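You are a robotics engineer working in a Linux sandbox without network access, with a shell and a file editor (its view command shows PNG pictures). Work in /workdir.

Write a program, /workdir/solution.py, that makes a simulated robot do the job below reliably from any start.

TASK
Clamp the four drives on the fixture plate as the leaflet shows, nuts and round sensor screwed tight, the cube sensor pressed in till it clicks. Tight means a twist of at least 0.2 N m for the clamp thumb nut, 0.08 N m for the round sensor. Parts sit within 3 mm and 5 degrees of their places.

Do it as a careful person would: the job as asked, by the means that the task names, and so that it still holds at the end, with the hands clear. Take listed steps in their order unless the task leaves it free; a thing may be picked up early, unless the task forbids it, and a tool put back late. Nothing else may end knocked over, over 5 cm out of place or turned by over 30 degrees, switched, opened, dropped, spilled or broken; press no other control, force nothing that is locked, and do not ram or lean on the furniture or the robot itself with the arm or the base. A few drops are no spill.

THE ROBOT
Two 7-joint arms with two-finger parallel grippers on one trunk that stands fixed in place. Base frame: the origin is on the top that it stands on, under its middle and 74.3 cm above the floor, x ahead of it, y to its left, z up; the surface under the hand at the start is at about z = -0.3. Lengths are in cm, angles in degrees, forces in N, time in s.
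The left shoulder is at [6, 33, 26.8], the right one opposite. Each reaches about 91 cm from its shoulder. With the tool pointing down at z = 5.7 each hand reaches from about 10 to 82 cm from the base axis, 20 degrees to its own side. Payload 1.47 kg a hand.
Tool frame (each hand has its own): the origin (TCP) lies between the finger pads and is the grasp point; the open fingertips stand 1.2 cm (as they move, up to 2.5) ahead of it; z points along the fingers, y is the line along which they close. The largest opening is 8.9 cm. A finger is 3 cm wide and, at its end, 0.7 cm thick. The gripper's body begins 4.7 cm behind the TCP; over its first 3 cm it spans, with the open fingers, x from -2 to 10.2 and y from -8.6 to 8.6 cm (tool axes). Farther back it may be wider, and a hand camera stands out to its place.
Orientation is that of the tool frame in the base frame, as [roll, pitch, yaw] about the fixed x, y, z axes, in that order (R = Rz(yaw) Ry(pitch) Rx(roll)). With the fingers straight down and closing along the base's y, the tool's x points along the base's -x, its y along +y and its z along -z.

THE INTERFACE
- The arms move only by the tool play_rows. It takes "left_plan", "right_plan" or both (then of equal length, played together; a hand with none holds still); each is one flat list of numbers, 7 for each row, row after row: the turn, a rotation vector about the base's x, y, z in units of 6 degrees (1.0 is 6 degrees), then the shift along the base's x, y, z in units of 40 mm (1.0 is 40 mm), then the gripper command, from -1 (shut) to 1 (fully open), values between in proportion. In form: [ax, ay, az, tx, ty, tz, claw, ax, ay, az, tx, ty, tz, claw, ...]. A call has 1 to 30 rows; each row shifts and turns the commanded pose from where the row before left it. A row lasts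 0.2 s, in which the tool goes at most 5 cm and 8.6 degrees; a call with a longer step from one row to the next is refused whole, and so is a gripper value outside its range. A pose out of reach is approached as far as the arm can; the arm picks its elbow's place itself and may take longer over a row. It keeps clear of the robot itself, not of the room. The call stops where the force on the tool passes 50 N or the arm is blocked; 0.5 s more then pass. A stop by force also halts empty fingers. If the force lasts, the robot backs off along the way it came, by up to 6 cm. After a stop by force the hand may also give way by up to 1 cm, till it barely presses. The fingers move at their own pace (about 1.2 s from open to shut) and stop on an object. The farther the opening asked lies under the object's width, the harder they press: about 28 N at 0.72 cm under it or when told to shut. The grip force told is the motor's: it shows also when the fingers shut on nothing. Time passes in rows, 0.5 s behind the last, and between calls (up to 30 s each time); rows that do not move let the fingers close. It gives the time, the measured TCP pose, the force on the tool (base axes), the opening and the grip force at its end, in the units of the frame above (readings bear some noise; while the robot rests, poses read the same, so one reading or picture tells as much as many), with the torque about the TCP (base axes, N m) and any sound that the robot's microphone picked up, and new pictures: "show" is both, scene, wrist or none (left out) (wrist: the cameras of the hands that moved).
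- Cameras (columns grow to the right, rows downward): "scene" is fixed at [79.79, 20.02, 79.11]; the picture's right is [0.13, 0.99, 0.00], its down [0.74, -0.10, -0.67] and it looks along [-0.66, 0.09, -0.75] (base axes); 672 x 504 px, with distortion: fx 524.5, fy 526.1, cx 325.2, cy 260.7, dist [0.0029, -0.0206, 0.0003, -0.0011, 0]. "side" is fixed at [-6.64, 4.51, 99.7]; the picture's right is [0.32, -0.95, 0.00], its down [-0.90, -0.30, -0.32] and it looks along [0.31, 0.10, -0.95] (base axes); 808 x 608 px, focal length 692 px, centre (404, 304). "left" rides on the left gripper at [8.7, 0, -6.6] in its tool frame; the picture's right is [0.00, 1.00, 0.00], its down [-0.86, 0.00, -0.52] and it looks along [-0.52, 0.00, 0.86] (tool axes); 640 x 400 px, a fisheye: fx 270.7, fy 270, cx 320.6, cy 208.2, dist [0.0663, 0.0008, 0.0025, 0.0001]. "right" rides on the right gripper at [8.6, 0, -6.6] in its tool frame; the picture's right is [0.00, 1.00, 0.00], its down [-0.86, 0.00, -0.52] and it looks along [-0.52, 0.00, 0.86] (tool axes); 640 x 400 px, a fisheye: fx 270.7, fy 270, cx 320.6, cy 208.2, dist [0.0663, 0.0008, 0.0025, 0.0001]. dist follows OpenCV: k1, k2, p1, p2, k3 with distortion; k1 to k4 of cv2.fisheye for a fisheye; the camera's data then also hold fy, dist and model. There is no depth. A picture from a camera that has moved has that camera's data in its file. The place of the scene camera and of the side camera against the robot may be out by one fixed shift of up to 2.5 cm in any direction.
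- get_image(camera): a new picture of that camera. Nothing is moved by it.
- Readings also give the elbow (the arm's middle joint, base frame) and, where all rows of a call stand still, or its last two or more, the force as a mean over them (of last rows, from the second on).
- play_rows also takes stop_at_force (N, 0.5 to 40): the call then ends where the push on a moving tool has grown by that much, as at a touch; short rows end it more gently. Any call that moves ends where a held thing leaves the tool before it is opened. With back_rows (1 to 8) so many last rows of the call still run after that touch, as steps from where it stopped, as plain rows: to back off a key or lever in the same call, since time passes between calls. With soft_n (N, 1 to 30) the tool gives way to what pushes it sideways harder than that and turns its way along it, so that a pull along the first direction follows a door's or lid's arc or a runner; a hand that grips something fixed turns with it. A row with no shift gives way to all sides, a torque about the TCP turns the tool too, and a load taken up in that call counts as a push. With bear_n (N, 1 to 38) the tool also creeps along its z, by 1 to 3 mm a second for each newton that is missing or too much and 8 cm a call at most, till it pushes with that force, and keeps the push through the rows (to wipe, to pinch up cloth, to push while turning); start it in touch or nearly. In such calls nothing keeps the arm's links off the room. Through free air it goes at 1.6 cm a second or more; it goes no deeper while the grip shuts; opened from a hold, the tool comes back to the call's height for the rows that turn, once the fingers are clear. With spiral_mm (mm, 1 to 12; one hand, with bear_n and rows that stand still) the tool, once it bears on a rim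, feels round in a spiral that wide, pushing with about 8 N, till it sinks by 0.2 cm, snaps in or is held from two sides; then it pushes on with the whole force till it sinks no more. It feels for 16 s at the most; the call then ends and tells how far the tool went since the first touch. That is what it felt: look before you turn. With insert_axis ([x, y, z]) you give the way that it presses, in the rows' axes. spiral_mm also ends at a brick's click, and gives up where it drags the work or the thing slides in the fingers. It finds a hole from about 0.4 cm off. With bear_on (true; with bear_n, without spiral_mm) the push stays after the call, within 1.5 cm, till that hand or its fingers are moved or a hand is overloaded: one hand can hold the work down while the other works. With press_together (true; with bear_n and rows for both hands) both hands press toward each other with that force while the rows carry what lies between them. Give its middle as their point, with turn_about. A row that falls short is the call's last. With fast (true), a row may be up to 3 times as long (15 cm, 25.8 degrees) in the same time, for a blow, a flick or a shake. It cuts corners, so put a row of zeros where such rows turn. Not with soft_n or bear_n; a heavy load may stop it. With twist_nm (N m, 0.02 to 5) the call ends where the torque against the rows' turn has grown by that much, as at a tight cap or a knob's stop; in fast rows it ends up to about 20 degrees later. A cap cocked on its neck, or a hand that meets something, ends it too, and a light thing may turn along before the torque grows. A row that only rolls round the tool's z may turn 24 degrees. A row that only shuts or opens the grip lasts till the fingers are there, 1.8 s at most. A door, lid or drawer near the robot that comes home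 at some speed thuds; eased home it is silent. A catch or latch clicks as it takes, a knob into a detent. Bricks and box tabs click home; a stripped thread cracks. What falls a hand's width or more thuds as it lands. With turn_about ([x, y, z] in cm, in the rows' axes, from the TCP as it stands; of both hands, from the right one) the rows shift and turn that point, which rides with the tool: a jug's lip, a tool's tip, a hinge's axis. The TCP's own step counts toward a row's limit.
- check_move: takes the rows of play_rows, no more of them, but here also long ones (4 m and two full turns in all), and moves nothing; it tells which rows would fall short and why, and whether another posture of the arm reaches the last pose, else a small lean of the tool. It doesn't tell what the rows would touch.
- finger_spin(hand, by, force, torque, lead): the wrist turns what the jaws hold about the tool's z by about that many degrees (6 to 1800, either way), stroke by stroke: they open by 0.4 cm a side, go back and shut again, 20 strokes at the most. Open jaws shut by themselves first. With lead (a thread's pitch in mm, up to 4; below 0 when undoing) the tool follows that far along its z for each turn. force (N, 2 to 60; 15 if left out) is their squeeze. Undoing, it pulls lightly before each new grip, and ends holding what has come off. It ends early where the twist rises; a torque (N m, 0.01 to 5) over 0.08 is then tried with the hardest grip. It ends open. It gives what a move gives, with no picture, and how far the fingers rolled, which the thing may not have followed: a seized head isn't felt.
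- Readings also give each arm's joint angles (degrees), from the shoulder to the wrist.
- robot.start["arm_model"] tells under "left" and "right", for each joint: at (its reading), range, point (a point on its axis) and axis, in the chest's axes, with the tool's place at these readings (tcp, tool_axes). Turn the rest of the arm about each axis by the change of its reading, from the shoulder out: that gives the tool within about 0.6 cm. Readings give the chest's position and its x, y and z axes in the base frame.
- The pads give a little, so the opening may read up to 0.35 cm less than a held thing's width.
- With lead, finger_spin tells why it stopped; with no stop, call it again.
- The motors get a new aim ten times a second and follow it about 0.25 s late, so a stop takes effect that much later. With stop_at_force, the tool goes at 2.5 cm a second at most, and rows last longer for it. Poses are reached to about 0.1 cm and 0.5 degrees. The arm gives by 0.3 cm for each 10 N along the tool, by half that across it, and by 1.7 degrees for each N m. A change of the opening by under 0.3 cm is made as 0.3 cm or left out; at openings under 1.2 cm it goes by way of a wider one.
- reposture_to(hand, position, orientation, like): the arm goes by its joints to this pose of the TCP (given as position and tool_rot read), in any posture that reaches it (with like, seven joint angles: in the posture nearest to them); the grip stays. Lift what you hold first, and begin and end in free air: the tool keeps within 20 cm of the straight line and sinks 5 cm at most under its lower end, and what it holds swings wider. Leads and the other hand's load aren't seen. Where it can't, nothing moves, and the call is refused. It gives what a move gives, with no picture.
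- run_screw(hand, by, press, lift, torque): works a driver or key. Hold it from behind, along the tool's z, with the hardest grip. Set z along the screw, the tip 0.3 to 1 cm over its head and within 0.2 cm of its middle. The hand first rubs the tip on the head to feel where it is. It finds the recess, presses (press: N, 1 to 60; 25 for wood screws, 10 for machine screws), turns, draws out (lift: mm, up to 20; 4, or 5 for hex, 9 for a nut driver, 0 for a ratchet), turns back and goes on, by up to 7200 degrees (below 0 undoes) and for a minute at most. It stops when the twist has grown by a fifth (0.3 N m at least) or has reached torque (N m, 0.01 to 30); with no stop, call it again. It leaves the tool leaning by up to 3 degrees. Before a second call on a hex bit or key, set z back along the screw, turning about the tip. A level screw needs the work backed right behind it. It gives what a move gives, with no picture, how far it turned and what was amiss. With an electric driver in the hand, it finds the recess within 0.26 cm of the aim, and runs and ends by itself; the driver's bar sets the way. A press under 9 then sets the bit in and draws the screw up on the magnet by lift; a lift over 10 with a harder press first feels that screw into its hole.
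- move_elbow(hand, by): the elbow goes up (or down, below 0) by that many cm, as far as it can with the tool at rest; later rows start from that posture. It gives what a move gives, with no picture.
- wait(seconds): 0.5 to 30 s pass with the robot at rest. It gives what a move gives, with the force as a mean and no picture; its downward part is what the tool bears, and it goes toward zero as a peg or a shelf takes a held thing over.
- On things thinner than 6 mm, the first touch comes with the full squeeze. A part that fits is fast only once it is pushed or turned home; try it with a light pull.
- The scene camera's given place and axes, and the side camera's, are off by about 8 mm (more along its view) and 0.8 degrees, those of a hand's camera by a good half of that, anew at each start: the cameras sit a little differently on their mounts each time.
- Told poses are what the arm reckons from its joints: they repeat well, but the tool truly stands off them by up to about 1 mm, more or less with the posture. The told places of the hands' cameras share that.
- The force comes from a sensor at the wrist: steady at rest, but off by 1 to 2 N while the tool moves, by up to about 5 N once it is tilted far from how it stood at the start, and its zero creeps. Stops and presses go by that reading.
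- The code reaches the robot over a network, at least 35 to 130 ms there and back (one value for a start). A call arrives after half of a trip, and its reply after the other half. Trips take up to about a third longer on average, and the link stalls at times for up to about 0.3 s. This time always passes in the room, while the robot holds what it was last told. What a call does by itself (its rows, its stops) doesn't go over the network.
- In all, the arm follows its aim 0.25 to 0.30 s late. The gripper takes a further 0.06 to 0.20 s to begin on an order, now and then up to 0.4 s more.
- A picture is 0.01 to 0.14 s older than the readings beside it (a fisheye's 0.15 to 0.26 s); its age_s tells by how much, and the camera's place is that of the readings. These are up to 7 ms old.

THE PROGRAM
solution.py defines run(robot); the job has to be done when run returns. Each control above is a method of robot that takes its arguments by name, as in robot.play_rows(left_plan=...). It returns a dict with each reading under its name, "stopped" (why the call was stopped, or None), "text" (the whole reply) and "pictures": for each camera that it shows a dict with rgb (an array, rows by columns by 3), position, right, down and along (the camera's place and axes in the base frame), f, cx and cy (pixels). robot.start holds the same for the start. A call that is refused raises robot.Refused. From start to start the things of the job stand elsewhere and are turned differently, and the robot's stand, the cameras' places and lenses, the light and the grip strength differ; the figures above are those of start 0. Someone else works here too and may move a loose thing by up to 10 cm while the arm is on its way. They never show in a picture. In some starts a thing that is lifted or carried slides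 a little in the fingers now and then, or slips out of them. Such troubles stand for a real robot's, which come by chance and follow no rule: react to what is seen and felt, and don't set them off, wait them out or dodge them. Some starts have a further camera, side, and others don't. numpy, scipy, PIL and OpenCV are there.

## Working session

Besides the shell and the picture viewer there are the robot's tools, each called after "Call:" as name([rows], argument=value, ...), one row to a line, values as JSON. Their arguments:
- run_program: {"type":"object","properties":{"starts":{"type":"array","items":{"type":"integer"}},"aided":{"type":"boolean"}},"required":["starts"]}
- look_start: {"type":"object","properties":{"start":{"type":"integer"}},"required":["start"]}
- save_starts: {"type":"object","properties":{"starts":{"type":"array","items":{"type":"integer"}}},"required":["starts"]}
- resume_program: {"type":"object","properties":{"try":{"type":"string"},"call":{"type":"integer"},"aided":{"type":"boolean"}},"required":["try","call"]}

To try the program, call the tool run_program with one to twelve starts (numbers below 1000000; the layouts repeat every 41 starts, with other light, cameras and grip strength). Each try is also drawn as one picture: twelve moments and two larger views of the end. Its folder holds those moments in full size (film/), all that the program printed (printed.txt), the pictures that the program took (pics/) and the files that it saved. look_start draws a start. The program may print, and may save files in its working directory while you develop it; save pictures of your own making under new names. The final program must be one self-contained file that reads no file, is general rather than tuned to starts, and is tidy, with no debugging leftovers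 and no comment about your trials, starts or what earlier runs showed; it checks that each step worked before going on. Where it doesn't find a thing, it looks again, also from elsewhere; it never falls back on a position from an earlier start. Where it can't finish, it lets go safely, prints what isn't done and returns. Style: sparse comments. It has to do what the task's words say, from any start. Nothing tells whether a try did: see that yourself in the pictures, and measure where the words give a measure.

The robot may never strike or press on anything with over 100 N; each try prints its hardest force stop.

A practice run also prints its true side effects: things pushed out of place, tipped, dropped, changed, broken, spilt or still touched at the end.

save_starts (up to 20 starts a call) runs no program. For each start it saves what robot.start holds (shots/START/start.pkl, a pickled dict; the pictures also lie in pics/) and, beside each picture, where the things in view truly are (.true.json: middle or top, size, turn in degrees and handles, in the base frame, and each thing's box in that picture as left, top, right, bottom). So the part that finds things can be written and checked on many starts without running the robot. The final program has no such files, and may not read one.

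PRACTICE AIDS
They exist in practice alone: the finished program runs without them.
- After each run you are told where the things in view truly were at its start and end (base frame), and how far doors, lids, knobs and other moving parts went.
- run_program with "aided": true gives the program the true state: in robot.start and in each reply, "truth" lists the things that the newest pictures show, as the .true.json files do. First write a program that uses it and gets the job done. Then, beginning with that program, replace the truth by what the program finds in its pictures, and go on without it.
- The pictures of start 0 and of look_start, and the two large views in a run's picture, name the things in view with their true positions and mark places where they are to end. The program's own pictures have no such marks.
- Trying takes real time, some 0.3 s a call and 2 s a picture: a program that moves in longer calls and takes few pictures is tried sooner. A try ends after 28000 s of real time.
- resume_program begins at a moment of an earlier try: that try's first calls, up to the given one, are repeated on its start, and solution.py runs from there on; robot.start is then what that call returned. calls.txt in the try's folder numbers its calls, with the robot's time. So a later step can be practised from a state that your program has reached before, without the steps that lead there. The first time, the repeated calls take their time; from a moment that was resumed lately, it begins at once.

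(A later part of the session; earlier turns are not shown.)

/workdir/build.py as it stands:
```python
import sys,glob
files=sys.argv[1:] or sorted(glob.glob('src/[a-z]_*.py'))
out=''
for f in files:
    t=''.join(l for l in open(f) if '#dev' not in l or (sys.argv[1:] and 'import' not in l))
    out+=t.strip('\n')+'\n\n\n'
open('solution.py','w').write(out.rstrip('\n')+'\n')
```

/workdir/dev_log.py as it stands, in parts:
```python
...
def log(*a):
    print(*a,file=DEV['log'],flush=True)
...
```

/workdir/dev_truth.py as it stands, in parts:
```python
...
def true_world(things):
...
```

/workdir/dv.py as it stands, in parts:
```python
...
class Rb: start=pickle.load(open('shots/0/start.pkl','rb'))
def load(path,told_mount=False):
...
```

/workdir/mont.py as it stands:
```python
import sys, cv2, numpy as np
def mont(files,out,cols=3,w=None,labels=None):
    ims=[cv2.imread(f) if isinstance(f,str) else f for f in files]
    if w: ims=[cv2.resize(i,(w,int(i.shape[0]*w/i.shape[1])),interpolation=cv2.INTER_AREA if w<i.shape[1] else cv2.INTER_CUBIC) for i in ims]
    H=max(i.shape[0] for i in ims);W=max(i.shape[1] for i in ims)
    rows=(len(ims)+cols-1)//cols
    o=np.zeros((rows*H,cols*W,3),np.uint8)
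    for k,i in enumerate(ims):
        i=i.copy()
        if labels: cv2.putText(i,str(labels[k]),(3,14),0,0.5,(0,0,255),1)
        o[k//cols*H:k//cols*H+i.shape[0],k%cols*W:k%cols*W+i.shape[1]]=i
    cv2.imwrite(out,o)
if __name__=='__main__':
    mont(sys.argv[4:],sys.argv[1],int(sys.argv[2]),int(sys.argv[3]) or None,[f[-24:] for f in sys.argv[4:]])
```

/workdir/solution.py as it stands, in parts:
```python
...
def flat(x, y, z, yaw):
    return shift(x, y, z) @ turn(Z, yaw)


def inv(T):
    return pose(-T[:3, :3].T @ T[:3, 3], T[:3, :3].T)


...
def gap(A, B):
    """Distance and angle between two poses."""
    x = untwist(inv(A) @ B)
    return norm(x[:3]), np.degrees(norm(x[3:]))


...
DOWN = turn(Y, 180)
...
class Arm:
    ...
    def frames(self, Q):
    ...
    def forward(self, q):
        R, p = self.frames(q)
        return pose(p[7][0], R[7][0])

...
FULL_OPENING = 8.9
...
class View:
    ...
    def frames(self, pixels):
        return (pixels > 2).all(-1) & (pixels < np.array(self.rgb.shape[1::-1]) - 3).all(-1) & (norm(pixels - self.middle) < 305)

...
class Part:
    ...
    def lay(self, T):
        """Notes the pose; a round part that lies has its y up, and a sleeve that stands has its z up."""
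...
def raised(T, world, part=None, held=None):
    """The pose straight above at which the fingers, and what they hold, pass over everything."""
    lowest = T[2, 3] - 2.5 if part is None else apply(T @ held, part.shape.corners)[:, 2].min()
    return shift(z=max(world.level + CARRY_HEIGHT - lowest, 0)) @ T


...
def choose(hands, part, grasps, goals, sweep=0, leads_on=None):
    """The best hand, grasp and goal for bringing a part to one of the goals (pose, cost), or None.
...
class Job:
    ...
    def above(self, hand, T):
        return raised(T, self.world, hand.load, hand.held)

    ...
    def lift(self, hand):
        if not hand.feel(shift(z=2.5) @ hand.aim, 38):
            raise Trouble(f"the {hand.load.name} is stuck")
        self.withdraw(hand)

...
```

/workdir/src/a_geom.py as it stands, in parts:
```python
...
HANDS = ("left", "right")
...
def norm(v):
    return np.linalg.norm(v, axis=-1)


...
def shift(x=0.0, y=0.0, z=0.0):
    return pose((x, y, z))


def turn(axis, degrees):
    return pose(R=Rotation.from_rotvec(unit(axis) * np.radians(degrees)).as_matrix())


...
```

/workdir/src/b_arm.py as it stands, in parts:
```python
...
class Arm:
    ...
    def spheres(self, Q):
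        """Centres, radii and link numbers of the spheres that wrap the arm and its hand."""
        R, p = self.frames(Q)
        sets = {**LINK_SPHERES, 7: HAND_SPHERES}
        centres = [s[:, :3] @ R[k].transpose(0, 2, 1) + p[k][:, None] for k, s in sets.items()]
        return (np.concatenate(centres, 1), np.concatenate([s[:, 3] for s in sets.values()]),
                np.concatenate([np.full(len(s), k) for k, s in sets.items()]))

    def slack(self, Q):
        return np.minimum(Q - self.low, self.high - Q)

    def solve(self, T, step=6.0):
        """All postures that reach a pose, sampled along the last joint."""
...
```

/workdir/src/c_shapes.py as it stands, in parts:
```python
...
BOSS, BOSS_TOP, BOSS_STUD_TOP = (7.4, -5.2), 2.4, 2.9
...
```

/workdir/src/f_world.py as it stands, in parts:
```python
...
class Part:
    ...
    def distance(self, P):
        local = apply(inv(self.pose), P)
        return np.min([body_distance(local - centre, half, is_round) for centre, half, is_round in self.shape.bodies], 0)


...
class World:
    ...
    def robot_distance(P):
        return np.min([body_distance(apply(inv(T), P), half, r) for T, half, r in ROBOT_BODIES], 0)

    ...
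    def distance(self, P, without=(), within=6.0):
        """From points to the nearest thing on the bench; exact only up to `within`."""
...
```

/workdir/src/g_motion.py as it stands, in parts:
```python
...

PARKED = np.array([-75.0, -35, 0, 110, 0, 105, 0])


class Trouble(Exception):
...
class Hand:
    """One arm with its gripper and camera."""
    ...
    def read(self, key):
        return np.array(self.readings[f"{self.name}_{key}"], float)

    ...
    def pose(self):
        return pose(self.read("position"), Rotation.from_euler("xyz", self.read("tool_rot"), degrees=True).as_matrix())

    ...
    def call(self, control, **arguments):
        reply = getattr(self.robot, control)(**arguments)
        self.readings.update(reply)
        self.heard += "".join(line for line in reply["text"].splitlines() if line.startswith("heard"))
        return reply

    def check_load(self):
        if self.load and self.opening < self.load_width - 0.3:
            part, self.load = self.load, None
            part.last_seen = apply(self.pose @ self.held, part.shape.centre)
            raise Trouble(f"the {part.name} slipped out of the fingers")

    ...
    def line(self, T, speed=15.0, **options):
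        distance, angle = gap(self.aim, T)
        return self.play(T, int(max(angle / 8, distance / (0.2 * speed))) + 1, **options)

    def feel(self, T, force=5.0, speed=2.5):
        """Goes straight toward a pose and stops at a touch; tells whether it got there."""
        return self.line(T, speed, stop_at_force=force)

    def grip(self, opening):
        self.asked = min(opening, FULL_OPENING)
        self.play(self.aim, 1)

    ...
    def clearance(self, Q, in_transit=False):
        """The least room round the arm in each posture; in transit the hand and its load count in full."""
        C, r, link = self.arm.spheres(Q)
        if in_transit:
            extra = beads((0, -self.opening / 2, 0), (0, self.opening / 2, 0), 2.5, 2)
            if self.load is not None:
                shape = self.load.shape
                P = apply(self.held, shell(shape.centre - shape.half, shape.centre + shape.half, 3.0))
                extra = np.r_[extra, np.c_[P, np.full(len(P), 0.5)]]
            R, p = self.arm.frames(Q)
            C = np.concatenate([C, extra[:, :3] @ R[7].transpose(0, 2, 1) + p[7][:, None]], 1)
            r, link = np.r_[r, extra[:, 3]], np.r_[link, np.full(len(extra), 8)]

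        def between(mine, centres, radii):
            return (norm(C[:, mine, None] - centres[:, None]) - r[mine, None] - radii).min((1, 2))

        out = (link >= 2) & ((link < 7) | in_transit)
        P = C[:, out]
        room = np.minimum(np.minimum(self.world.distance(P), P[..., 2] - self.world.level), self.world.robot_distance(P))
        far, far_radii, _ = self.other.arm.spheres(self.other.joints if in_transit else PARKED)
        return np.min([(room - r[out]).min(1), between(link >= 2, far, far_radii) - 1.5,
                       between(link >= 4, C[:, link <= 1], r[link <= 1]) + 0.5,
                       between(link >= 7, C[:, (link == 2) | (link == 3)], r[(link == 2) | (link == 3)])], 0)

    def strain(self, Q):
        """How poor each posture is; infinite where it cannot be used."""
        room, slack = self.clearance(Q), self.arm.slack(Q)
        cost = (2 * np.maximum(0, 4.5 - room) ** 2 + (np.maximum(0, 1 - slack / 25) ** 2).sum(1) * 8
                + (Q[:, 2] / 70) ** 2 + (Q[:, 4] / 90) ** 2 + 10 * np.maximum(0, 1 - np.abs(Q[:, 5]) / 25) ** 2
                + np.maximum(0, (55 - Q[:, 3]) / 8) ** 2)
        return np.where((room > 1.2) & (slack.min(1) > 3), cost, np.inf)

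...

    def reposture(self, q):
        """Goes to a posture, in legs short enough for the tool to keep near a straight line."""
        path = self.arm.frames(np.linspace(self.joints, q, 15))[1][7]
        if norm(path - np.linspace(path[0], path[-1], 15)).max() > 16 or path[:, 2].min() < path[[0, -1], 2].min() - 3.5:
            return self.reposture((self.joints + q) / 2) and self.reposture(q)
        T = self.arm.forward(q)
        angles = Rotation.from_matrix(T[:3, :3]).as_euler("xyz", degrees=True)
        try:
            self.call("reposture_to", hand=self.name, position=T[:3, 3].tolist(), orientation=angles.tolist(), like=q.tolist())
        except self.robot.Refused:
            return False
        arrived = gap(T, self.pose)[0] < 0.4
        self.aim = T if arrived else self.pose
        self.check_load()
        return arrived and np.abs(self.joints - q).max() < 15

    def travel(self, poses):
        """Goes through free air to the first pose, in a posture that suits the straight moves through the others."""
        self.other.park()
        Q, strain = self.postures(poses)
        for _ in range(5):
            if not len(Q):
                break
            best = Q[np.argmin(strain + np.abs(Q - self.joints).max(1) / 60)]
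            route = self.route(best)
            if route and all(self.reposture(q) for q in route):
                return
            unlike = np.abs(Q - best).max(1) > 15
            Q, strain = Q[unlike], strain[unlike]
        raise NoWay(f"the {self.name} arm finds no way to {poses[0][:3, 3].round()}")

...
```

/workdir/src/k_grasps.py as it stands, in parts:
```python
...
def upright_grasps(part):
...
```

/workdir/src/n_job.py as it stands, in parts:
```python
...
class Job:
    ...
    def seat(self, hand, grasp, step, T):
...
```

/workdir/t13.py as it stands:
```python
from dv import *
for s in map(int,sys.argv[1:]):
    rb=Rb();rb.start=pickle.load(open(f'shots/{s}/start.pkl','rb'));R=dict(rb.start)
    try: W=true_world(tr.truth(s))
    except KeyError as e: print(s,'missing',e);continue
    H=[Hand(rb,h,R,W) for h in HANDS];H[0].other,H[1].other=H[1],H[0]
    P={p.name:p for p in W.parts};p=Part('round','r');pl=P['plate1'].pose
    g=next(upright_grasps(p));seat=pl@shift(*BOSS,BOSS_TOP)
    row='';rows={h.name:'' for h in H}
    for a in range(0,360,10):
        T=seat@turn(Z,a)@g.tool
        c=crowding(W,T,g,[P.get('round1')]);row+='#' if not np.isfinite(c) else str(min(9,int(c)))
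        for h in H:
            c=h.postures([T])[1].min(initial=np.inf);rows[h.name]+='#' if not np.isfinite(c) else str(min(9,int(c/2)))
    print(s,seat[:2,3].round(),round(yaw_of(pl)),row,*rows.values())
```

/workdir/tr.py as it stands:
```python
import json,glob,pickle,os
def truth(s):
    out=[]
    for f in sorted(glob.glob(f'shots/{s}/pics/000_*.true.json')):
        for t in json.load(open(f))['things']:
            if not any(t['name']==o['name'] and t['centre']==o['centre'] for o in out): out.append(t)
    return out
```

```bash
cd /workdir && export OMP_NUM_THREADS=1; python3 t22.py runs/015_start* runs/016_start*; grep -h "out of reach" runs/01[56]_start*/log.txt | sed 's/F\[.*\] w/ w/' | cut -c1-330 | head -20; python3 -c "
from dv import *
print(Rb.start['arm_model']['left']['range'],Rb.start['arm_model']['right']['range'])"
```

```text
['bow', 'sink', 'z0', 'z1', 'dq', 'tilt', 'low', 'rob', 'self', 'q6a', 'q6b', 'slack']
1042
[[  0.   0.   8.   8.   0.   0.   5.   1.   1. -92. -87.   8.]
 [  0.   0.  16.  16.  14.   3.  10.   1.   2. -63. -65.  12.]
 [  2.   0.  26.  26.  70.  13.  19.  11.  14.  77.  78.  39.]
 [ 12.   1.  55.  55. 182.  80.  30.  20.  20. 140. 140.  77.]
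 [ 16.   4.  61.  61. 277.  90.  39.  21.  23. 141. 141.  91.]]
start14 49 l 1.56 12 1 45 17 129 67 13 18 11 11 -73 22
_start0 50 l 1.6 1 1 12 17 69 56 8 13 15 88 87 35
_start0 244 l 2.0 10 0 34 17 75 64 14 12 4 -8 -69 26
_start0 643 l 2.72 8 0 28 16 82 55 13 4 3 -2 -59 15
_start0 681 l 2.72 7 0 31 17 73 58 14 4 3 -4 -61 19
_start0 719 l 2.72 8 0 29 16 80 56 14 4 3 -3 -59 15
_start0 757 l 2.72 8 0 29 16 81 56 14 4 3 -2 -59 15
_start0 794 l 2.68 8 0 17 31 73 58 14 8 11 54 -4 29
_start0 795 l 2.68 6 0 35 17 69 64 14 4 3 -7 -68 21
_start1 303 l 1.71 6 0 45 21 74 71 18 13 10 -5 -70 25
_start1 375 l 2.67 8 0 17 41 67 66 14 16 17 57 -4 57
_start1 437 l 0 2 0 28 18 66 22 15 10 17 82 43 43
_start1 440 l 0 3 3 18 18 62 22 12 9 13 60 38 52
_start1 441 l 0 2 0 12 18 33 21 9 9 13 50 39 52
_start1 502 r 0 8 0 35 18 76 70 16 5 4 2 -60 25
_start1 528 r 0 13 0 44 18 95 90 15 7 7 26 -69 19
_start1 540 r 0 3 0 19 19 121 7 16 6 3 61 106 20
_start1 552 r 0 8 0 40 19 75 76 16 7 6 10 -62 27
_start6 194 l 1.98 9 0 41 17 71 69 14 12 11 -9 -73 22
_start6 229 l 1.98 6 0 27 42 70 72 24 16 14 16 -26 41
_start6 230 l 1.98 4 0 37 16 65 64 14 18 13 -14 -38 38
_start6 343 l 0.67 6 0 40 21 74 71 18 9 8 -6 -74 21
_start6 416 l 1.63 12 0 37 21 98 66 18 8 4 -6 -71 22
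_start6 417 l 1.63 11 3 34 20 148 69 14 8 4 -28 -73 22
_start6 456 l 1.66 12 0 39 21 90 68 18 8 5 -7 -74 21
_start6 457 l 1.66 12 3 36 21 151 71 15 8 5 -28 -74 21
_start6 496 l 1.66 11 0 39 21 89 68 18 8 5 -7 -73 22
_start6 524 l 3.01 11 0 32 17 104 61 14 10 9 -33 71 22
_start6 588 l 2.62 6 0 17 34 74 65 14 6 6 -66 -6 25
_start6 677 l 2.53 5 0 17 32 70 63 14 2 3 -67 -5 22
_start6 717 l 2.53 5 0 17 34 69 65 14 2 2 -68 -5 22
_start6 757 l 2.53 5 0 17 33 69 64 14 2 2 -68 -5 22
_start6 797 l 2.53 5 0 17 33 70 64 14 2 2 -67 -5 22
accepted flips 51 refused flips 24 refused 95
   #647 1174.6 l play_r8 {stop_at_force: 5.0} p[17.86,27.68,4.54] r[178.4,2.7,-157.9]  w3.87/0.0  left hand out of reach, approached as far as the arm can: row 6 (row 6: the arm would meet the robot's body; short by 0.5 cm and 0.0 degrees)
[[-175.0, 175.0], [-116.0, 118.0], [-175.0, 175.0], [-3.0, 181.0], [-175.0, 175.0], [-95.0, 178.0], [-175.0, 175.0]] [[-175.0, 175.0], [-116.0, 118.0], [-175.0, 175.0], [-3.0, 181.0], [-175.0, 175.0], [-95.0, 178.0], [-175.0, 175.0]]
```

```bash
cd /workdir && export OMP_NUM_THREADS=1; python3 - <<'E'
import re
p='src/g_motion.py';s=open(p).read()
s=s.replace("""+ (Q[:, 2] / 70) ** 2 + (Q[:, 4] / 90) ** 2 + 10 * np.maximum(0, 1 - np.abs(Q[:, 5]) / 25) ** 2
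                + np.maximum(0, (55 - Q[:, 3]) / 8) ** 2)
        return np.where((room > 1.2) & (slack.min(1) > 3), cost, np.inf)""","""+ (Q[:, 2] / 70) ** 2 + (Q[:, 4] / 90) ** 2 + 10 * np.maximum(0, 1 - Q[:, 5] / 35) ** 2
                + np.maximum(0, (55 - Q[:, 3]) / 8) ** 2)
        unflipped = (Q[:, 5] > 12) & (np.abs(Q[:, [2, 4]]).max(1) < 115)
        return np.where(unflipped & (room > 1.2) & (slack.min(1) > 3), cost, np.inf)""")
open(p,'w').write(s)
E
python3 t13.py $(seq 0 20) > /tmp/a.txt & python3 t13.py $(seq 21 40) > /tmp/b.txt; wait; cat /tmp/a.txt /tmp/b.txt
```

```text
0 [10.  6.] -83 ##############################121### 100000000000000000000000000000000000 000000000000000000000000000000000000
1 [26.  2.] -28 ####10000000000#######10000220000### 000000000000000000000000000000000000 000000000000000000000000000000000000
2 [24. 16.] -89 ####10000000000#######10000220000### 111111111111111111111111111111111111 000000000000000000000000000000000000
3 [23. 10.] -97 ####10000000000#######10000220000### 000000000000000000000000000000000000 000000000000000000000000000000000000
4 [26.  4.] -96 ####10000000000#######10000220000### 000000000000000000000000000000000000 000000000000000000000000000000000000
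5 [23.  9.] -90 ####10000000000#######10000220000### 000000000000000000000000000000000000 000000000000000000000000000000000000
6 [16. 51.] -177 ####10000000000#######10000220000### 333333333333333333333333333499433333 ####################################
7 [12. 56.] -160 ####10000000000#######10000220000### 222222222222222222222222222222222222 ####################################
8 [18. 23.] 158 ####1000000000########10000220000### #################################### ####################################
9 [22. 10.] -97 ####10000000000#######10000220000### 000000000000000000000000000000000000 000000000000000000000000000000000000
10 [24.  4.] -92 ####10000000000#######10000220000### 000000000000000000000000000000000000 000000000000000000000000000000000000
11 [17.  8.] -83 ####100000####0#######10000220000### 111111111111111111111111111111111111 000000000000000000000000000000000000
12 [34. 12.] 15 ####10000000000#######10000220000### 000000000000000000000000000000000000 000000000000000000000000000000000000
13 [19. 22.] 167 ####1000000000########10000220000### #################################### ####################################
14 [14. 23.] 172 #################################### #################################### ####################################
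15 [19. 22.] 114 ####10000000000########0000220000### #################################### ####################################
16 [23.  5.] -88 ####10000000000#######10000220000### 000000000000000000000000000000000000 000000000000000000000000000000000000
17 [17.  9.] -86 ####1000000###2#######10000220000### 111111111111111111111111111111111111 000000000000000000000000000000000000
18 [24. 29.] -153 ####10000000000#######10000220000### #################################### ####################################
19 [22. 11.] -83 ####10000000000#######10000220000### 111111111111111111111111111111111111 000000000000000000000000000000000000
20 [24. 18.] -91 ####10000000000#######10000220000### 222111111111111111111111111111111111 000000000000000000000000000000000000
21 [22. 12.] 15 ####10000000000#######10000220000### 111111111111111111111111111111111111 000000000000000000000000000000000000
22 [11.  9.] -87 ########100###############2220000### 111111111111111111111111111111111221 000000000000000000000000000000000000
23 [24. 17.] -86 ####10000000000#######10000220000### 222111111111111111111111111111111111 000000000000000000000000000000000000
24 [23.  3.] -49 ####10000000000#######10000220000### 000000000000000000000000000000000000 000000000000000000000000000000000000
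25 [25. 10.] -95 ####10000000000#######10000220000### 000000000000000000000000000000000000 000000000000000000000000000000000000
26 [23. 10.] -85 ####10000000000#######10000220000### 000000000000000000000000000000000000 000000000000000000000000000000000000
27 [24. 12.] -12 ####10000000000#######10000220000### 111111111111111111111111111111111111 000000000000000000000000000000000000
28 [28. 29.] 83 ####10000000000#######10000220000### 222222222222222222222222223222222222 200000000000000000000000000000000000
29 [21. 13.] -90 ####10000000000#######10000220000### 111111111111111111111111111111111111 000000000000000000000000000000000000
30 [22. 13.] -89 ####10000000000#######10000220000### 111111111111111111111111111111111111 000000000000000000000000000000000000
31 [25.  5.] -92 ####10000000000#######10000220000### 000000000000000000000000000000000000 000000000000000000000000000000000000
32 [22.  7.] -94 ####10000000000#######10000220000### 000000000000000000000000000000000000 000000000000000000000000000000000000
33 [29.  9.] 4 ####10000000000#######10000220000### 000000000000000000000000000000000000 000000000000000000000000000000000000
34 [21.  5.] -93 ####10000000000#######10000220000### 000000000000000000000000000000000000 000000000000000000000000000000000000
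35 [26. 14.] 4 ####10000000000#######10000220000### 111111111111111111111111111111111111 000000000000000000000000000000000000
36 [20. 20.] 166 ####10000000000#######10000220000### ##6##6##6##6##6##6#####6##6##6##6##6 ####################################
37 [23. 14.] -83 ####10000000000#######10000220000### 111111111111111111111111111111111111 000000000000000000000000000000000000
38 [21. 15.] -87 ####10000000000#######10000220000### 222222222222222222222222222222222222 000000000000000010000000000000000000
39 [23.  3.] -95 ####10000000000#######10000220000### 000000000000000000000000000000000000 000000000000000000000000000000000000
40 [35. 23.] 94 ####10000000000#######10000220000### 000000000000000000000000000000000000 000000000000000000000000000000000000
```

Call:
look_start(start=14)

```text
time_s: 0.0
left_position: [38.36, 51.29, 32.19]
left_tool_rot: [180.0, 0.0, -180.0]
left_wrist_force: [0.0, 0.0, 0.0]
left_wrist_torque: [0.0, 0.0, 0.0]
left_gripper_width: 8.88
left_gripper_force: 0.0
left_joint angles: [-59.0, -23.2, 24.1, 122.0, 9.4, 79.5, 141.6]
left_elbow: [4.21, 25.79, 55.59]
right_position: [46.22, 2.15, 31.7]
right_tool_rot: [-180.0, 0.0, -180.0]
right_wrist_force: [0.0, 0.0, 0.0]
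right_wrist_torque: [0.0, 0.0, 0.0]
right_gripper_width: 8.88
right_gripper_force: 0.0
right_joint angles: [34.3, 11.0, 7.8, 88.9, -1.5, 80.2, -137.9]
right_elbow: [14.49, -26.39, 54.61]
chest position: [0.01, 0.02, 26.8]
chest axes: [[1.0, 0.0001, 0.0], [-0.0001, 1.0, 0.0], [0.0, 0.0, 1.0]]
pictures: runs/017_start14/pics/000_scene.png, runs/017_start14/pics/000_right.png, runs/017_start14/pics/000_left.png, runs/017_start14/pics/000_side.png
```

```bash
cd /workdir && export OMP_NUM_THREADS=1; cat > t23.py <<'E'
from dv import *
for s in map(int,sys.argv[1:]):
    rb=Rb();rb.start=pickle.load(open(f'shots/{s}/start.pkl','rb'));R=dict(rb.start)
    W=true_world(tr.truth(s))
    H=[Hand(rb,h,R,W) for h in HANDS];H[0].other,H[1].other=H[1],H[0]
    P={p.name:p for p in W.parts};p=Part('round','r');pl=P['plate1'].pose
    g=next(upright_grasps(p));seat=pl@shift(*BOSS,BOSS_TOP)
    for a in (90,270):
      T=seat@turn(Z,a)@g.tool
      for h in H:
        Q=h.arm.solve(T);Q=Q[(Q[:,5]>0)&(abs(Q[:,4])<120)&(abs(Q[:,2])<120)]
        if not len(Q): print(s,a,h.name,'none');continue
        c=h.clearance(Q);i=np.argmax(np.minimum(c,h.arm.slack(Q).min(1)/3))
        C,r,link=h.arm.spheres(Q[i]);C=C[0];far,fr,_=h.other.arm.spheres(PARKED)
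        bt=lambda m,cc,rr:(norm(C[m,None]-cc[None])-r[m,None]-rr).min()
        o=(link>=2)&(link<7)
        print(s,a,h.name,Q[i].round(),'room %.1f'%c[i],'world %.1f robot %.1f other %.1f self01 %.1f self23 %.1f'%((W.distance(C[o])-r[o]).min(),(W.robot_distance(C[o])-r[o]).min(),bt(link>=2,far[0],fr)-1.5,bt(link>=4,C[link<=1],r[link<=1])+.5,bt(link>=7,C[(link==2)|(link==3)],r[(link==2)|(link==3)])))
E
python3 t23.py 8 13 14 15 18 36
```

```text
8 90 left none
8 90 right [114.  42. -43. 100.  35.  52. -12.] room -3.6 world 33.8 robot -1.4 other -3.6 self01 21.8 self23 23.2
8 270 left none
8 270 right [114.  42. -43. 100.  35.  52. 168.] room -3.6 world 33.8 robot -1.4 other -3.6 self01 21.8 self23 23.2
13 90 left none
13 90 right [115.  42. -45. 102.  37.  52. -24.] room -2.0 world 43.6 robot -1.3 other -2.0 self01 21.6 self23 23.2
13 270 left none
13 270 right [115.  42. -45. 102.  37.  52. 156.] room -2.0 world 43.6 robot -1.3 other -2.0 self01 21.6 self23 23.2
14 90 left none
14 90 right [-151.  -61. -109.   99.  -63.   69.   36.] room -6.7 world 31.0 robot 2.7 other -6.7 self01 21.9 self23 22.1
14 270 left none
14 270 right [-151.  -61. -109.   99.  -63.   69. -144.] room -6.7 world 31.0 robot 2.7 other -6.7 self01 21.9 self23 22.1
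15 90 left none
15 90 right [-152.  -52. -119.  101.  -52.   61.   84.] room -2.2 world 41.3 robot 7.3 other -2.2 self01 21.8 self23 22.8
15 270 left none
15 270 right [-152.  -52. -119.  101.  -52.   61.  -96.] room -2.2 world 41.3 robot 7.3 other -2.2 self01 21.8 self23 22.8
18 90 left [ 146.   85. -107.  179.   73.   85.   84.] room 4.5 world 39.7 robot 5.5 other 24.5 self01 4.5 self23 20.4
18 90 right [-146. -100.  -71.   74. -105.  105.  -12.] room 0.1 world 33.5 robot 8.6 other 0.1 self01 24.6 self23 16.5
18 270 left [ 146.   85. -107.  179.   73.   85.  -96.] room 4.5 world 39.7 robot 5.5 other 24.5 self01 4.5 self23 20.4
18 270 right [-146. -100.  -71.   74. -105.  105.  168.] room 0.1 world 33.5 robot 8.6 other 0.1 self01 24.6 self23 13.9
36 90 left [ 173.   85. -103.  177.   77.   85.   72.] room 5.7 world 35.6 robot 7.9 other 26.5 self01 5.7 self23 20.4
36 90 right [-161.  -58. -110.  106.  -61.   65.   36.] room 0.1 world 32.0 robot 9.7 other 0.1 self01 20.6 self23 22.5
36 270 left [ 173.   85. -103.  177.   77.   85. -108.] room 5.7 world 35.6 robot 7.9 other 26.5 self01 5.7 self23 20.4
36 270 right [-161.  -58. -110.  106.  -61.   65. -144.] room 0.1 world 32.0 robot 9.7 other 0.1 self01 20.6 self23 22.5
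```

View /workdir/runs/017_start14/pics/000_scene.png

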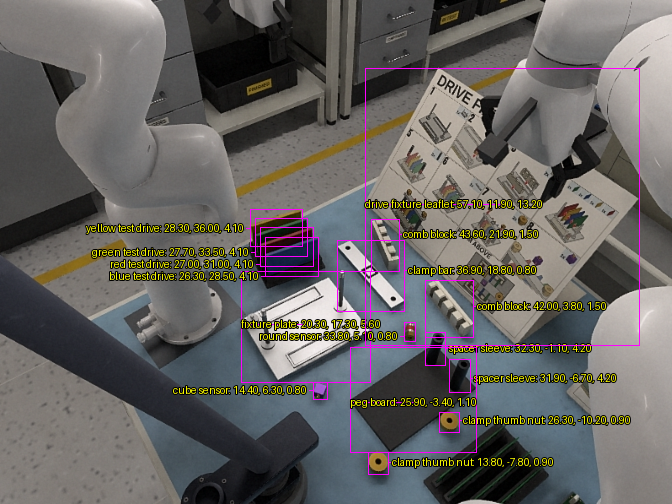

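```bash
cd /workdir && export OMP_NUM_THREADS=1; python3 - <<'E'
import pickle
rows=pickle.load(open('/tmp/rows.pkl','rb'))
print(list(rows[0][5]))
seen=set()
for r in sorted(rows,key=lambda r:(r[4]>0,r[0],r[5]['z1']-r[5]['z0'])):
    d=r[5]
    key=(r[0],r[4]>0,round(d['z0']/3),round(d['z1']/3),round(d['dq']/8))
    if d['tilt']>48 and key not in seen and min(d['q6a'],d['q6b'])<15:
        seen.add(key);print('OK ' if r[0] else 'REF',*r[1:5],*['%.0f'%v for v in d.values()])
E
```

```text
['bow', 'sink', 'z0', 'z1', 'dq', 'tilt', 'low', 'rob', 'self', 'q6a', 'q6b', 'slack']
REF _start1 528 r 0 13 0 44 18 95 90 15 7 7 26 -69 19
REF _start1 552 r 0 10 0 40 18 87 76 15 6 5 10 -56 15
REF _start1 552 r 0 7 0 40 18 82 77 16 6 5 10 -72 23
REF _start1 552 r 0 8 0 40 19 75 76 16 7 6 10 -62 27
REF _start1 502 r 0 6 0 35 18 71 70 15 5 4 2 -69 26
REF _start1 502 r 0 8 0 35 18 76 70 16 5 4 2 -60 25
REF _start1 502 r 0 10 0 35 19 88 70 16 5 4 2 -54 13
OK  _start1 504 r 0 10 0 50 18 117 86 16 5 3 -27 -56 18
OK  _start1 554 r 0 11 0 49 19 119 83 16 6 4 -22 -55 11
OK  _start1 529 r 0 4 0 44 18 109 90 15 8 11 26 -23 27
OK  _start6 617 l 0 9 0 40 17 75 77 14 6 6 8 -67 28
OK  _start6 640 l 0 7 0 37 17 80 74 14 2 2 9 -71 19
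OK  _start6 183 l 0 9 0 36 17 67 63 14 19 13 -6 54 47
OK  _start6 626 l 0 8 0 37 20 67 72 17 12 8 0 67 17
OK  _start6 578 l 0 6 0 33 17 83 66 14 6 6 2 -69 26
OK  _start6 283 l 0 6 0 30 15 66 52 12 17 15 -37 16 47
OK  _start0 817 l 0 2 0 21 8 76 62 5 6 19 -13 22 66
OK  _start6 129 l 0 5 0 27 17 38 69 14 18 13 -31 -48 36
OK  _start6 258 l 0 8 1 27 18 72 56 14 18 12 -4 -70 25
OK  _start6 540 l 0 3 0 27 20 59 53 17 19 15 -4 54 43
OK  _start1 539 r 0 10 0 23 19 105 52 16 10 9 -24 61 17
OK  _start1 530 r 0 3 3 18 18 103 49 13 9 7 -23 -74 21
OK  _start0 816 l 0 8 1 17 21 79 62 14 1 2 -92 -13 53
OK  _start1 538 r 0 7 3 16 23 69 52 11 9 8 -70 -24 37
OK  _start6 127 l 0 5 0 12 19 41 55 9 15 10 26 -2 34
OK  _start6 257 l 0 7 0 20 27 69 55 17 20 16 62 -4 70
OK  _start6 128 l 0 4 0 19 27 40 69 16 17 13 -2 -31 43
OK  _start1 553 r 0 9 0 40 49 118 84 32 13 10 10 -22 26
OK  _start6 539 l 0 9 1 16 27 69 53 13 18 11 -73 -4 55
OK  _start6 282 l 0 4 0 16 30 32 49 14 5 4 -69 -37 54
OK  _start1 503 r 0 9 0 35 50 114 87 29 17 10 2 -27 26
OK  _start1 502 r 0 8 0 19 35 74 70 16 12 8 65 2 22
OK  _start6 577 l 0 3 0 16 33 76 66 14 13 10 73 2 25
OK  _start6 639 l 0 6 0 20 37 78 74 17 4 3 82 9 16
OK  _start6 706 l 0 5 0 20 38 75 77 17 6 4 82 7 15
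OK  _start1 488 r 0 6 0 16 35 62 68 13 7 4 -50 12 23
OK  _start6 182 l 0 10 0 16 36 74 63 14 8 9 -66 -6 38
OK  _start1 552 r 0 7 0 19 40 75 76 16 4 3 81 10 21
OK  _start6 650 l 0.0 13 1 18 41 101 86 15 2 1 -73 28 19
OK  _start6 691 l 0 12 1 16 40 91 85 13 2 2 -66 25 19
OK  _start6 771 l 0 12 1 16 41 91 86 13 2 2 -67 24 19
OK  _start6 731 l 0 12 1 16 41 93 86 13 2 2 -68 25 19
OK  _start1 564 r 0.0 15 0 16 52 108 81 13 6 3 -55 27 52
OK  _start6 811 l 0 13 0 16 55 86 86 14 2 2 -66 20 46
REF start14 49 l 1.56 8 0 45 16 92 67 13 18 19 11 -32 63
REF start14 49 l 1.56 12 1 45 17 129 67 13 18 11 11 -73 22
REF _start1 303 l 1.71 6 0 45 21 74 71 18 13 10 -5 -70 25
REF _start6 194 l 1.98 9 0 41 17 71 69 14 12 11 -9 -73 22
REF _start6 194 l 1.98 10 0 41 17 84 69 15 12 11 -9 -61 29
REF _start6 230 l 1.98 4 0 37 16 65 64 14 18 13 -14 -38 38
REF _start6 343 l 0.67 8 0 40 21 91 71 18 9 8 -6 -66 19
REF _start6 343 l 0.67 6 0 40 21 74 71 18 9 8 -6 -74 21
REF _start6 456 l 1.66 10 0 39 21 76 69 18 7 4 -7 -83 12
REF _start6 456 l 1.66 13 0 39 21 108 68 18 8 5 -7 -67 13
REF _start6 496 l 1.66 13 0 39 21 107 68 18 8 5 -7 -67 13
REF _start0 795 l 2.68 10 0 35 17 94 64 14 4 3 -7 -57 8
REF _start0 795 l 2.68 6 0 35 17 69 64 14 4 3 -7 -68 21
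REF _start0 244 l 2.0 12 0 34 17 88 64 14 12 5 -8 -59 24
REF _start0 244 l 2.0 10 0 34 17 75 64 14 12 4 -8 -69 26
REF _start6 416 l 1.63 12 0 37 21 98 66 18 8 4 -6 -71 22
REF _start6 416 l 1.63 10 0 37 21 80 66 18 8 4 -6 -80 15
REF _start6 524 l 3.01 13 0 32 17 194 60 14 20 15 -33 60 43
REF _start6 524 l 3.01 11 0 32 17 104 61 14 10 9 -33 71 22
REF _start6 457 l 1.66 12 3 36 21 151 71 15 8 5 -28 -74 21
REF _start0 681 l 2.72 3 0 31 17 75 60 14 4 3 -4 -79 16
REF _start0 681 l 2.72 5 0 31 17 64 59 14 4 3 -4 -68 21
REF _start0 681 l 2.72 9 0 31 17 83 58 14 4 3 -4 -57 9
REF _start6 417 l 1.63 11 3 34 20 148 69 14 8 4 -28 -73 22
REF _start0 719 l 2.72 5 0 29 16 70 57 14 4 3 -3 -65 21
REF _start0 719 l 2.72 8 0 29 16 80 56 14 4 3 -3 -59 15
REF _start0 681 l 2.72 2 0 31 19 56 58 16 16 10 -4 -28 25
REF _start0 643 l 2.72 5 0 28 16 72 56 14 4 3 -2 -65 21
REF _start0 643 l 2.72 8 0 28 16 82 55 13 4 3 -2 -59 15
REF _start0 643 l 2.72 3 0 28 17 73 57 14 4 3 -2 -75 19
REF _start0 757 l 2.72 9 1 29 19 155 56 15 13 10 -2 -46 27
REF _start0 643 l 2.72 9 2 28 20 154 55 15 13 10 -2 -46 27
REF _start6 524 l 3.01 5 0 32 31 53 62 28 16 14 -33 19 39
REF _start6 524 l 3.01 6 0 32 35 59 63 29 15 14 -33 21 40
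REF _start6 229 l 1.98 7 0 27 30 139 58 22 20 15 16 -33 58
REF _start6 524 l 3.01 8 0 32 41 67 66 29 14 14 -33 28 41
REF _start6 229 l 1.98 5 0 27 37 63 65 24 16 14 16 -22 42
REF _start6 677 l 2.53 5 0 17 30 84 62 14 2 3 -67 -4 22
REF _start6 677 l 2.53 6 1 17 31 91 65 13 2 3 -67 -1 23
REF _start0 794 l 2.68 8 0 17 31 73 58 14 8 11 54 -4 29
REF _start6 524 l 3.01 10 0 32 46 71 69 29 13 14 -33 34 42
REF _start6 757 l 2.53 5 0 17 32 76 63 14 2 2 -68 -5 22
REF _start6 588 l 2.62 6 0 17 32 88 67 14 6 6 -66 -2 26
REF _start6 677 l 2.53 5 0 17 32 70 63 14 2 3 -67 -5 22
REF _start6 229 l 1.98 6 0 27 42 70 72 24 16 14 16 -26 41
REF _start6 797 l 2.53 6 0 17 35 78 67 14 2 2 -67 -3 22
REF _start1 375 l 2.67 7 0 17 36 74 61 14 16 18 57 -0 59
REF _start6 229 l 1.98 7 0 27 50 78 82 24 15 14 16 -33 39
REF _start6 588 l 2.62 6 0 17 40 85 72 14 6 6 -66 -3 26
REF _start1 375 l 2.67 8 0 17 41 67 66 14 16 17 57 -4 57
OK  start14 50 l 1.56 4 0 45 14 98 63 11 19 19 11 28 65
OK  _start1 304 l 1.71 8 0 45 20 79 71 18 11 9 -5 74 19
OK  _start6 195 l 1.98 4 0 41 16 44 69 13 19 14 -9 27 51
OK  _start6 344 l 0.67 13 0 40 21 83 71 18 9 8 -6 77 19
OK  _start6 231 l 1.98 7 3 37 18 129 64 12 20 14 -14 55 41
OK  _start0 245 l 2.0 4 0 34 17 114 64 15 13 9 -8 66 17
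OK  _start6 498 l 1.66 3 0 36 21 77 71 18 17 13 -28 -49 34
OK  _start0 796 l 2.68 2 0 35 20 54 64 17 15 10 -7 -31 24
OK  _start0 682 l 2.72 8 0 31 17 77 58 14 8 11 -4 54 36
OK  _start0 720 l 2.72 7 0 29 17 67 56 14 8 11 -3 54 36
OK  _start6 458 l 1.66 4 0 36 24 68 71 21 20 13 -28 40 43
OK  _start0 644 l 2.72 7 0 28 17 65 55 14 8 11 -2 55 36
OK  _start6 525 l 3.01 2 0 32 21 34 59 19 20 12 -33 -67 28
OK  _start6 418 l 1.63 4 0 34 24 68 69 21 20 13 -28 40 43
OK  _start0 798 l 2.68 9 1 25 17 107 69 13 4 3 -56 -87 8
OK  _start6 457 l 1.66 1 0 39 36 70 71 32 18 13 -7 -28 38
OK  _start6 499 l 1.66 1 0 21 17 37 51 14 17 12 -49 -63 32
OK  _start6 417 l 1.63 1 0 37 34 70 69 30 19 13 -6 -28 37
OK  _start0 797 l 2.68 3 1 20 25 53 69 17 13 9 -31 -56 20
OK  _start6 230 l 1.98 2 0 27 37 85 64 24 20 15 16 -14 44
OK  _start0 643 l 2.72 8 0 17 28 82 55 14 7 11 53 -2 29
OK  _start0 757 l 2.72 8 0 17 29 78 56 14 8 11 53 -2 29
OK  _start0 681 l 2.72 8 0 17 31 74 58 14 8 11 54 -4 29
OK  _start6 524 l 3.01 5 0 17 32 51 59 14 19 11 -71 -33 57
OK  _start6 416 l 1.63 11 0 21 37 87 65 18 19 13 60 -6 35
OK  _start0 244 l 2.0 11 0 17 34 75 64 15 14 9 55 -8 35
OK  _start0 795 l 2.68 7 0 17 35 68 64 14 8 11 54 -7 28
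OK  _start6 456 l 1.66 11 0 21 39 84 68 18 18 13 60 -7 35
OK  _start6 496 l 1.66 11 0 21 39 84 68 18 18 13 60 -7 35
OK  _start6 343 l 0.67 4 0 21 40 72 71 18 13 12 63 -6 34
OK  _start6 194 l 1.98 9 0 17 41 66 69 14 19 14 54 -9 42
OK  _start1 303 l 1.71 8 0 20 45 76 71 18 15 17 61 -5 54
OK  start14 49 l 1.56 10 0 17 45 59 63 14 19 16 70 11 79
```

```bash
cd /workdir && export OMP_NUM_THREADS=1; python3 - <<'E'
p='src/g_motion.py';s=open(p).read()
s=s.replace("""+ (Q[:, 2] / 70) ** 2 + (Q[:, 4] / 90) ** 2 + 10 * np.maximum(0, 1 - Q[:, 5] / 35) ** 2
                + np.maximum(0, (55 - Q[:, 3]) / 8) ** 2)
        unflipped = (Q[:, 5] > 12) & (np.abs(Q[:, [2, 4]]).max(1) < 115)
        return np.where(unflipped & (room > 1.2) & (slack.min(1) > 3), cost, np.inf)""","""+ (Q[:, 2] / 70) ** 2 + (Q[:, 4] / 90) ** 2 + 10 * np.maximum(0, 1 - np.abs(Q[:, 5]) / 25) ** 2
                + np.maximum(0, (55 - Q[:, 3]) / 8) ** 2 + 8 * (np.abs(Q[:, 4]) > 100))
        return np.where((room > 1.2) & (slack.min(1) > 3), cost, np.inf)""")
old=s[s.index("    def reposture(self, q):"):s.index("    def travel(self, poses):")]
new='''    def reposture(self, q):
        """Goes to a posture, in legs short enough for the tool to keep near a straight line."""
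        def in_halves():
            return np.abs(self.joints - q).max() > 20 and self.reposture((self.joints + q) / 2) and self.reposture(q)

        path = self.arm.frames(np.linspace(self.joints, q, 15))[1][7]
        if norm(path - np.linspace(path[0], path[-1], 15)).max() > 16 or path[:, 2].min() < path[[0, -1], 2].min() - 3.5:
            return in_halves()
        T = self.arm.forward(q)
        angles = Rotation.from_matrix(T[:3, :3]).as_euler("xyz", degrees=True)
        try:
            self.call("reposture_to", hand=self.name, position=T[:3, 3].tolist(), orientation=angles.tolist(), like=q.tolist())
        except self.robot.Refused:
            return in_halves()
        arrived = gap(T, self.pose)[0] < 0.4
        self.aim = T if arrived else self.pose
        self.check_load()
        return arrived and np.abs(self.joints - q).max() < 15

'''
s=s.replace(old,new)
s=s.replace("""        room = np.minimum(np.minimum(self.world.distance(P), P[..., 2] - self.world.level), self.world.robot_distance(P))
""","""        floor = self.world.level + TRANSIT_FLOOR * in_transit
        room = np.min([self.world.distance(P), P[..., 2] - floor, self.world.robot_distance(P)], 0)
""")
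s=s.replace("PARKED = np.array([-75.0, -35, 0, 110, 0, 105, 0])\n","PARKED = np.array([-75.0, -35, 0, 110, 0, 105, 0])\nTRANSIT_FLOOR = 8.0\n")
open(p,'w').write(s)
E
cat > exp_flip.py <<'E'
def run(robot):
  try:
    job=Job(robot);W=true_world(robot.start['truth']);W.leaflets=job.world.leaflets+6;job.world=W;job.scout.world=W
    for h in job.hands: h.world=W
    L,R=job.hands
    def probe(h,T,label):
        a=h.aim;rows=[]
        for B in T:
            rows+=np.r_[Rotation.from_matrix(B[:3,:3]@a[:3,:3].T).as_rotvec(degrees=True)/6,(B-a)[:3,3]/4,np.clip(2*h.asked/FULL_OPENING-1,-1,1)].tolist();a=B
        try: r=robot.check_move(**{h.name+'_plan':rows});log('CHECK',label,[l for l in r['text'].split('\n') if not l.startswith(('time_s','chest','left_','right_'))])
        except robot.Refused as e: log('CHECK',label,'refused',e)
    # toward the mast with the right hand
    R.travel([flat(22,0,17,0)@DOWN]);R.grip(2.8)
    for z in (2,6):
      for yaw in (-135,-90,-45,0,45,90,135,175):
        probe(R,[flat(22,0,17,yaw)@DOWN,flat(22,0,z,yaw)@DOWN,flat(5,0,z,yaw)@DOWN],f'mast z{z} yaw{yaw}')
    L.travel([flat(18,21,17,0)@DOWN,flat(16,23,2,0)@DOWN]);L.grip(2.8)
    for z in (2,6):
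      for yaw in (-175,-135,-90,-45,0,45,90,135):
        probe(L,[flat(20,19,17,yaw)@DOWN,flat(20,19,z,yaw)@DOWN,flat(10,29,z,yaw)@DOWN],f'base z{z} yaw{yaw}')
    P={p.name:p for p in W.parts};part=P['comb1'];part.lay(part.pose)
    h,g,_=choose([L],part,upright_grasps(part),[(part.pose,0)])
    T=part.pose@g.tool;h.travel([raised(T,W,part,inv(g.tool)),T]);h.grip(g.opening);h.line(shift(z=4)@T);h.feel(T);h.grip(0)
    h.load,h.held,h.load_width=part,inv(g.tool),h.opening;o=part.pose;part.pose=None;job.lift(h)
    for yaw in (0,90,180,270,45):
        for x,y in ((16,22),(33,12)):
            T=flat(x,y,3,yaw+(x>20)*40)@DOWN;log('GO',x,y,yaw)
            try: h.travel([job.above(h,T),T])
            except NoWay: pass
  except BaseException: log(_tb.format_exc())
E
python3 build.py src/[a-z]_*.py dev_truth.py dev_log.py exp_flip.py && python3 -m py_compile solution.py
```

```text
(no output)
```

Call:
run_program(starts=[14], aided=true)

```text
start 14: the program ran to its end; ended at 122 s after 120 calls; force stops 0; side effects: fx comb0 is still touched; picture: runs/018_start14/film.png
truly, at the start (base frame, cm): fixture plate middle [20.3, 17.3, 5.6], turned 172.0 degrees; comb block middle [43.6, 21.9, 1.5], turned -115.0 degrees; comb block middle [42.0, 3.8, 1.5], turned 78.0 degrees; red test drive middle [27.0, 31.0, 4.1], turned -105.0 degrees; yellow test drive middle [28.3, 36.0, 4.1], turned -105.0 degrees; blue test drive middle [26.3, 28.5, 4.1], turned -105.0 degrees; green test drive middle [27.7, 33.5, 4.1], turned -105.0 degrees; spacer sleeve middle [32.3, -1.1, 4.2], turned -95.0 degrees; spacer sleeve middle [31.9, -6.7, 4.2], turned -95.0 degrees; clamp bar middle [36.9, 18.8, 0.8], turned -97.0 degrees; clamp thumb nut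 middle [13.8, -7.8, 0.9], turned -132.0 degrees; clamp thumb nut middle [26.3, -10.2, 0.9], turned -138.0 degrees; round sensor middle [33.8, 5.1, 0.8], turned 124.0 degrees; cube sensor middle [14.4, 6.3, 0.8], turned -150.0 degrees; drive fixture leaflet middle [57.1, 11.9, 13.2], turned -95.0 degrees; peg board middle [25.9, -3.4, 1.1], turned -95.0 degrees
truly, at the end (base frame, cm): fixture plate middle [20.3, 17.3, 5.6], turned 172.0 degrees; comb block middle [33.0, 11.9, 15.4], turned -95.0 degrees; comb block middle [42.0, 3.8, 1.5], turned 78.0 degrees; red test drive middle [27.0, 31.0, 4.1], turned -105.0 degrees; yellow test drive middle [28.3, 36.0, 4.1], turned -105.0 degrees; blue test drive middle [26.3, 28.5, 4.1], turned -105.0 degrees; green test drive middle [27.7, 33.5, 4.1], turned -105.0 degrees; spacer sleeve middle [32.3, -1.1, 4.2], turned -95.0 degrees; spacer sleeve middle [31.9, -6.7, 4.2], turned -95.0 degrees; clamp bar middle [36.9, 18.8, 0.8], turned -97.0 degrees; clamp thumb nut middle [13.8, -7.8, 0.9], turned -132.0 degrees; clamp thumb nut middle [26.3, -10.2, 0.9], turned -138.0 degrees; round sensor middle [33.8, 5.1, 0.8], turned 124.0 degrees; cube sensor middle [14.4, 6.3, 0.8], turned -150.0 degrees; peg board middle [25.9, -3.4, 1.1], turned -95.0 degrees; drive fixture leaflet middle [57.1, 11.9, 13.2], turned -95.0 degrees
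```

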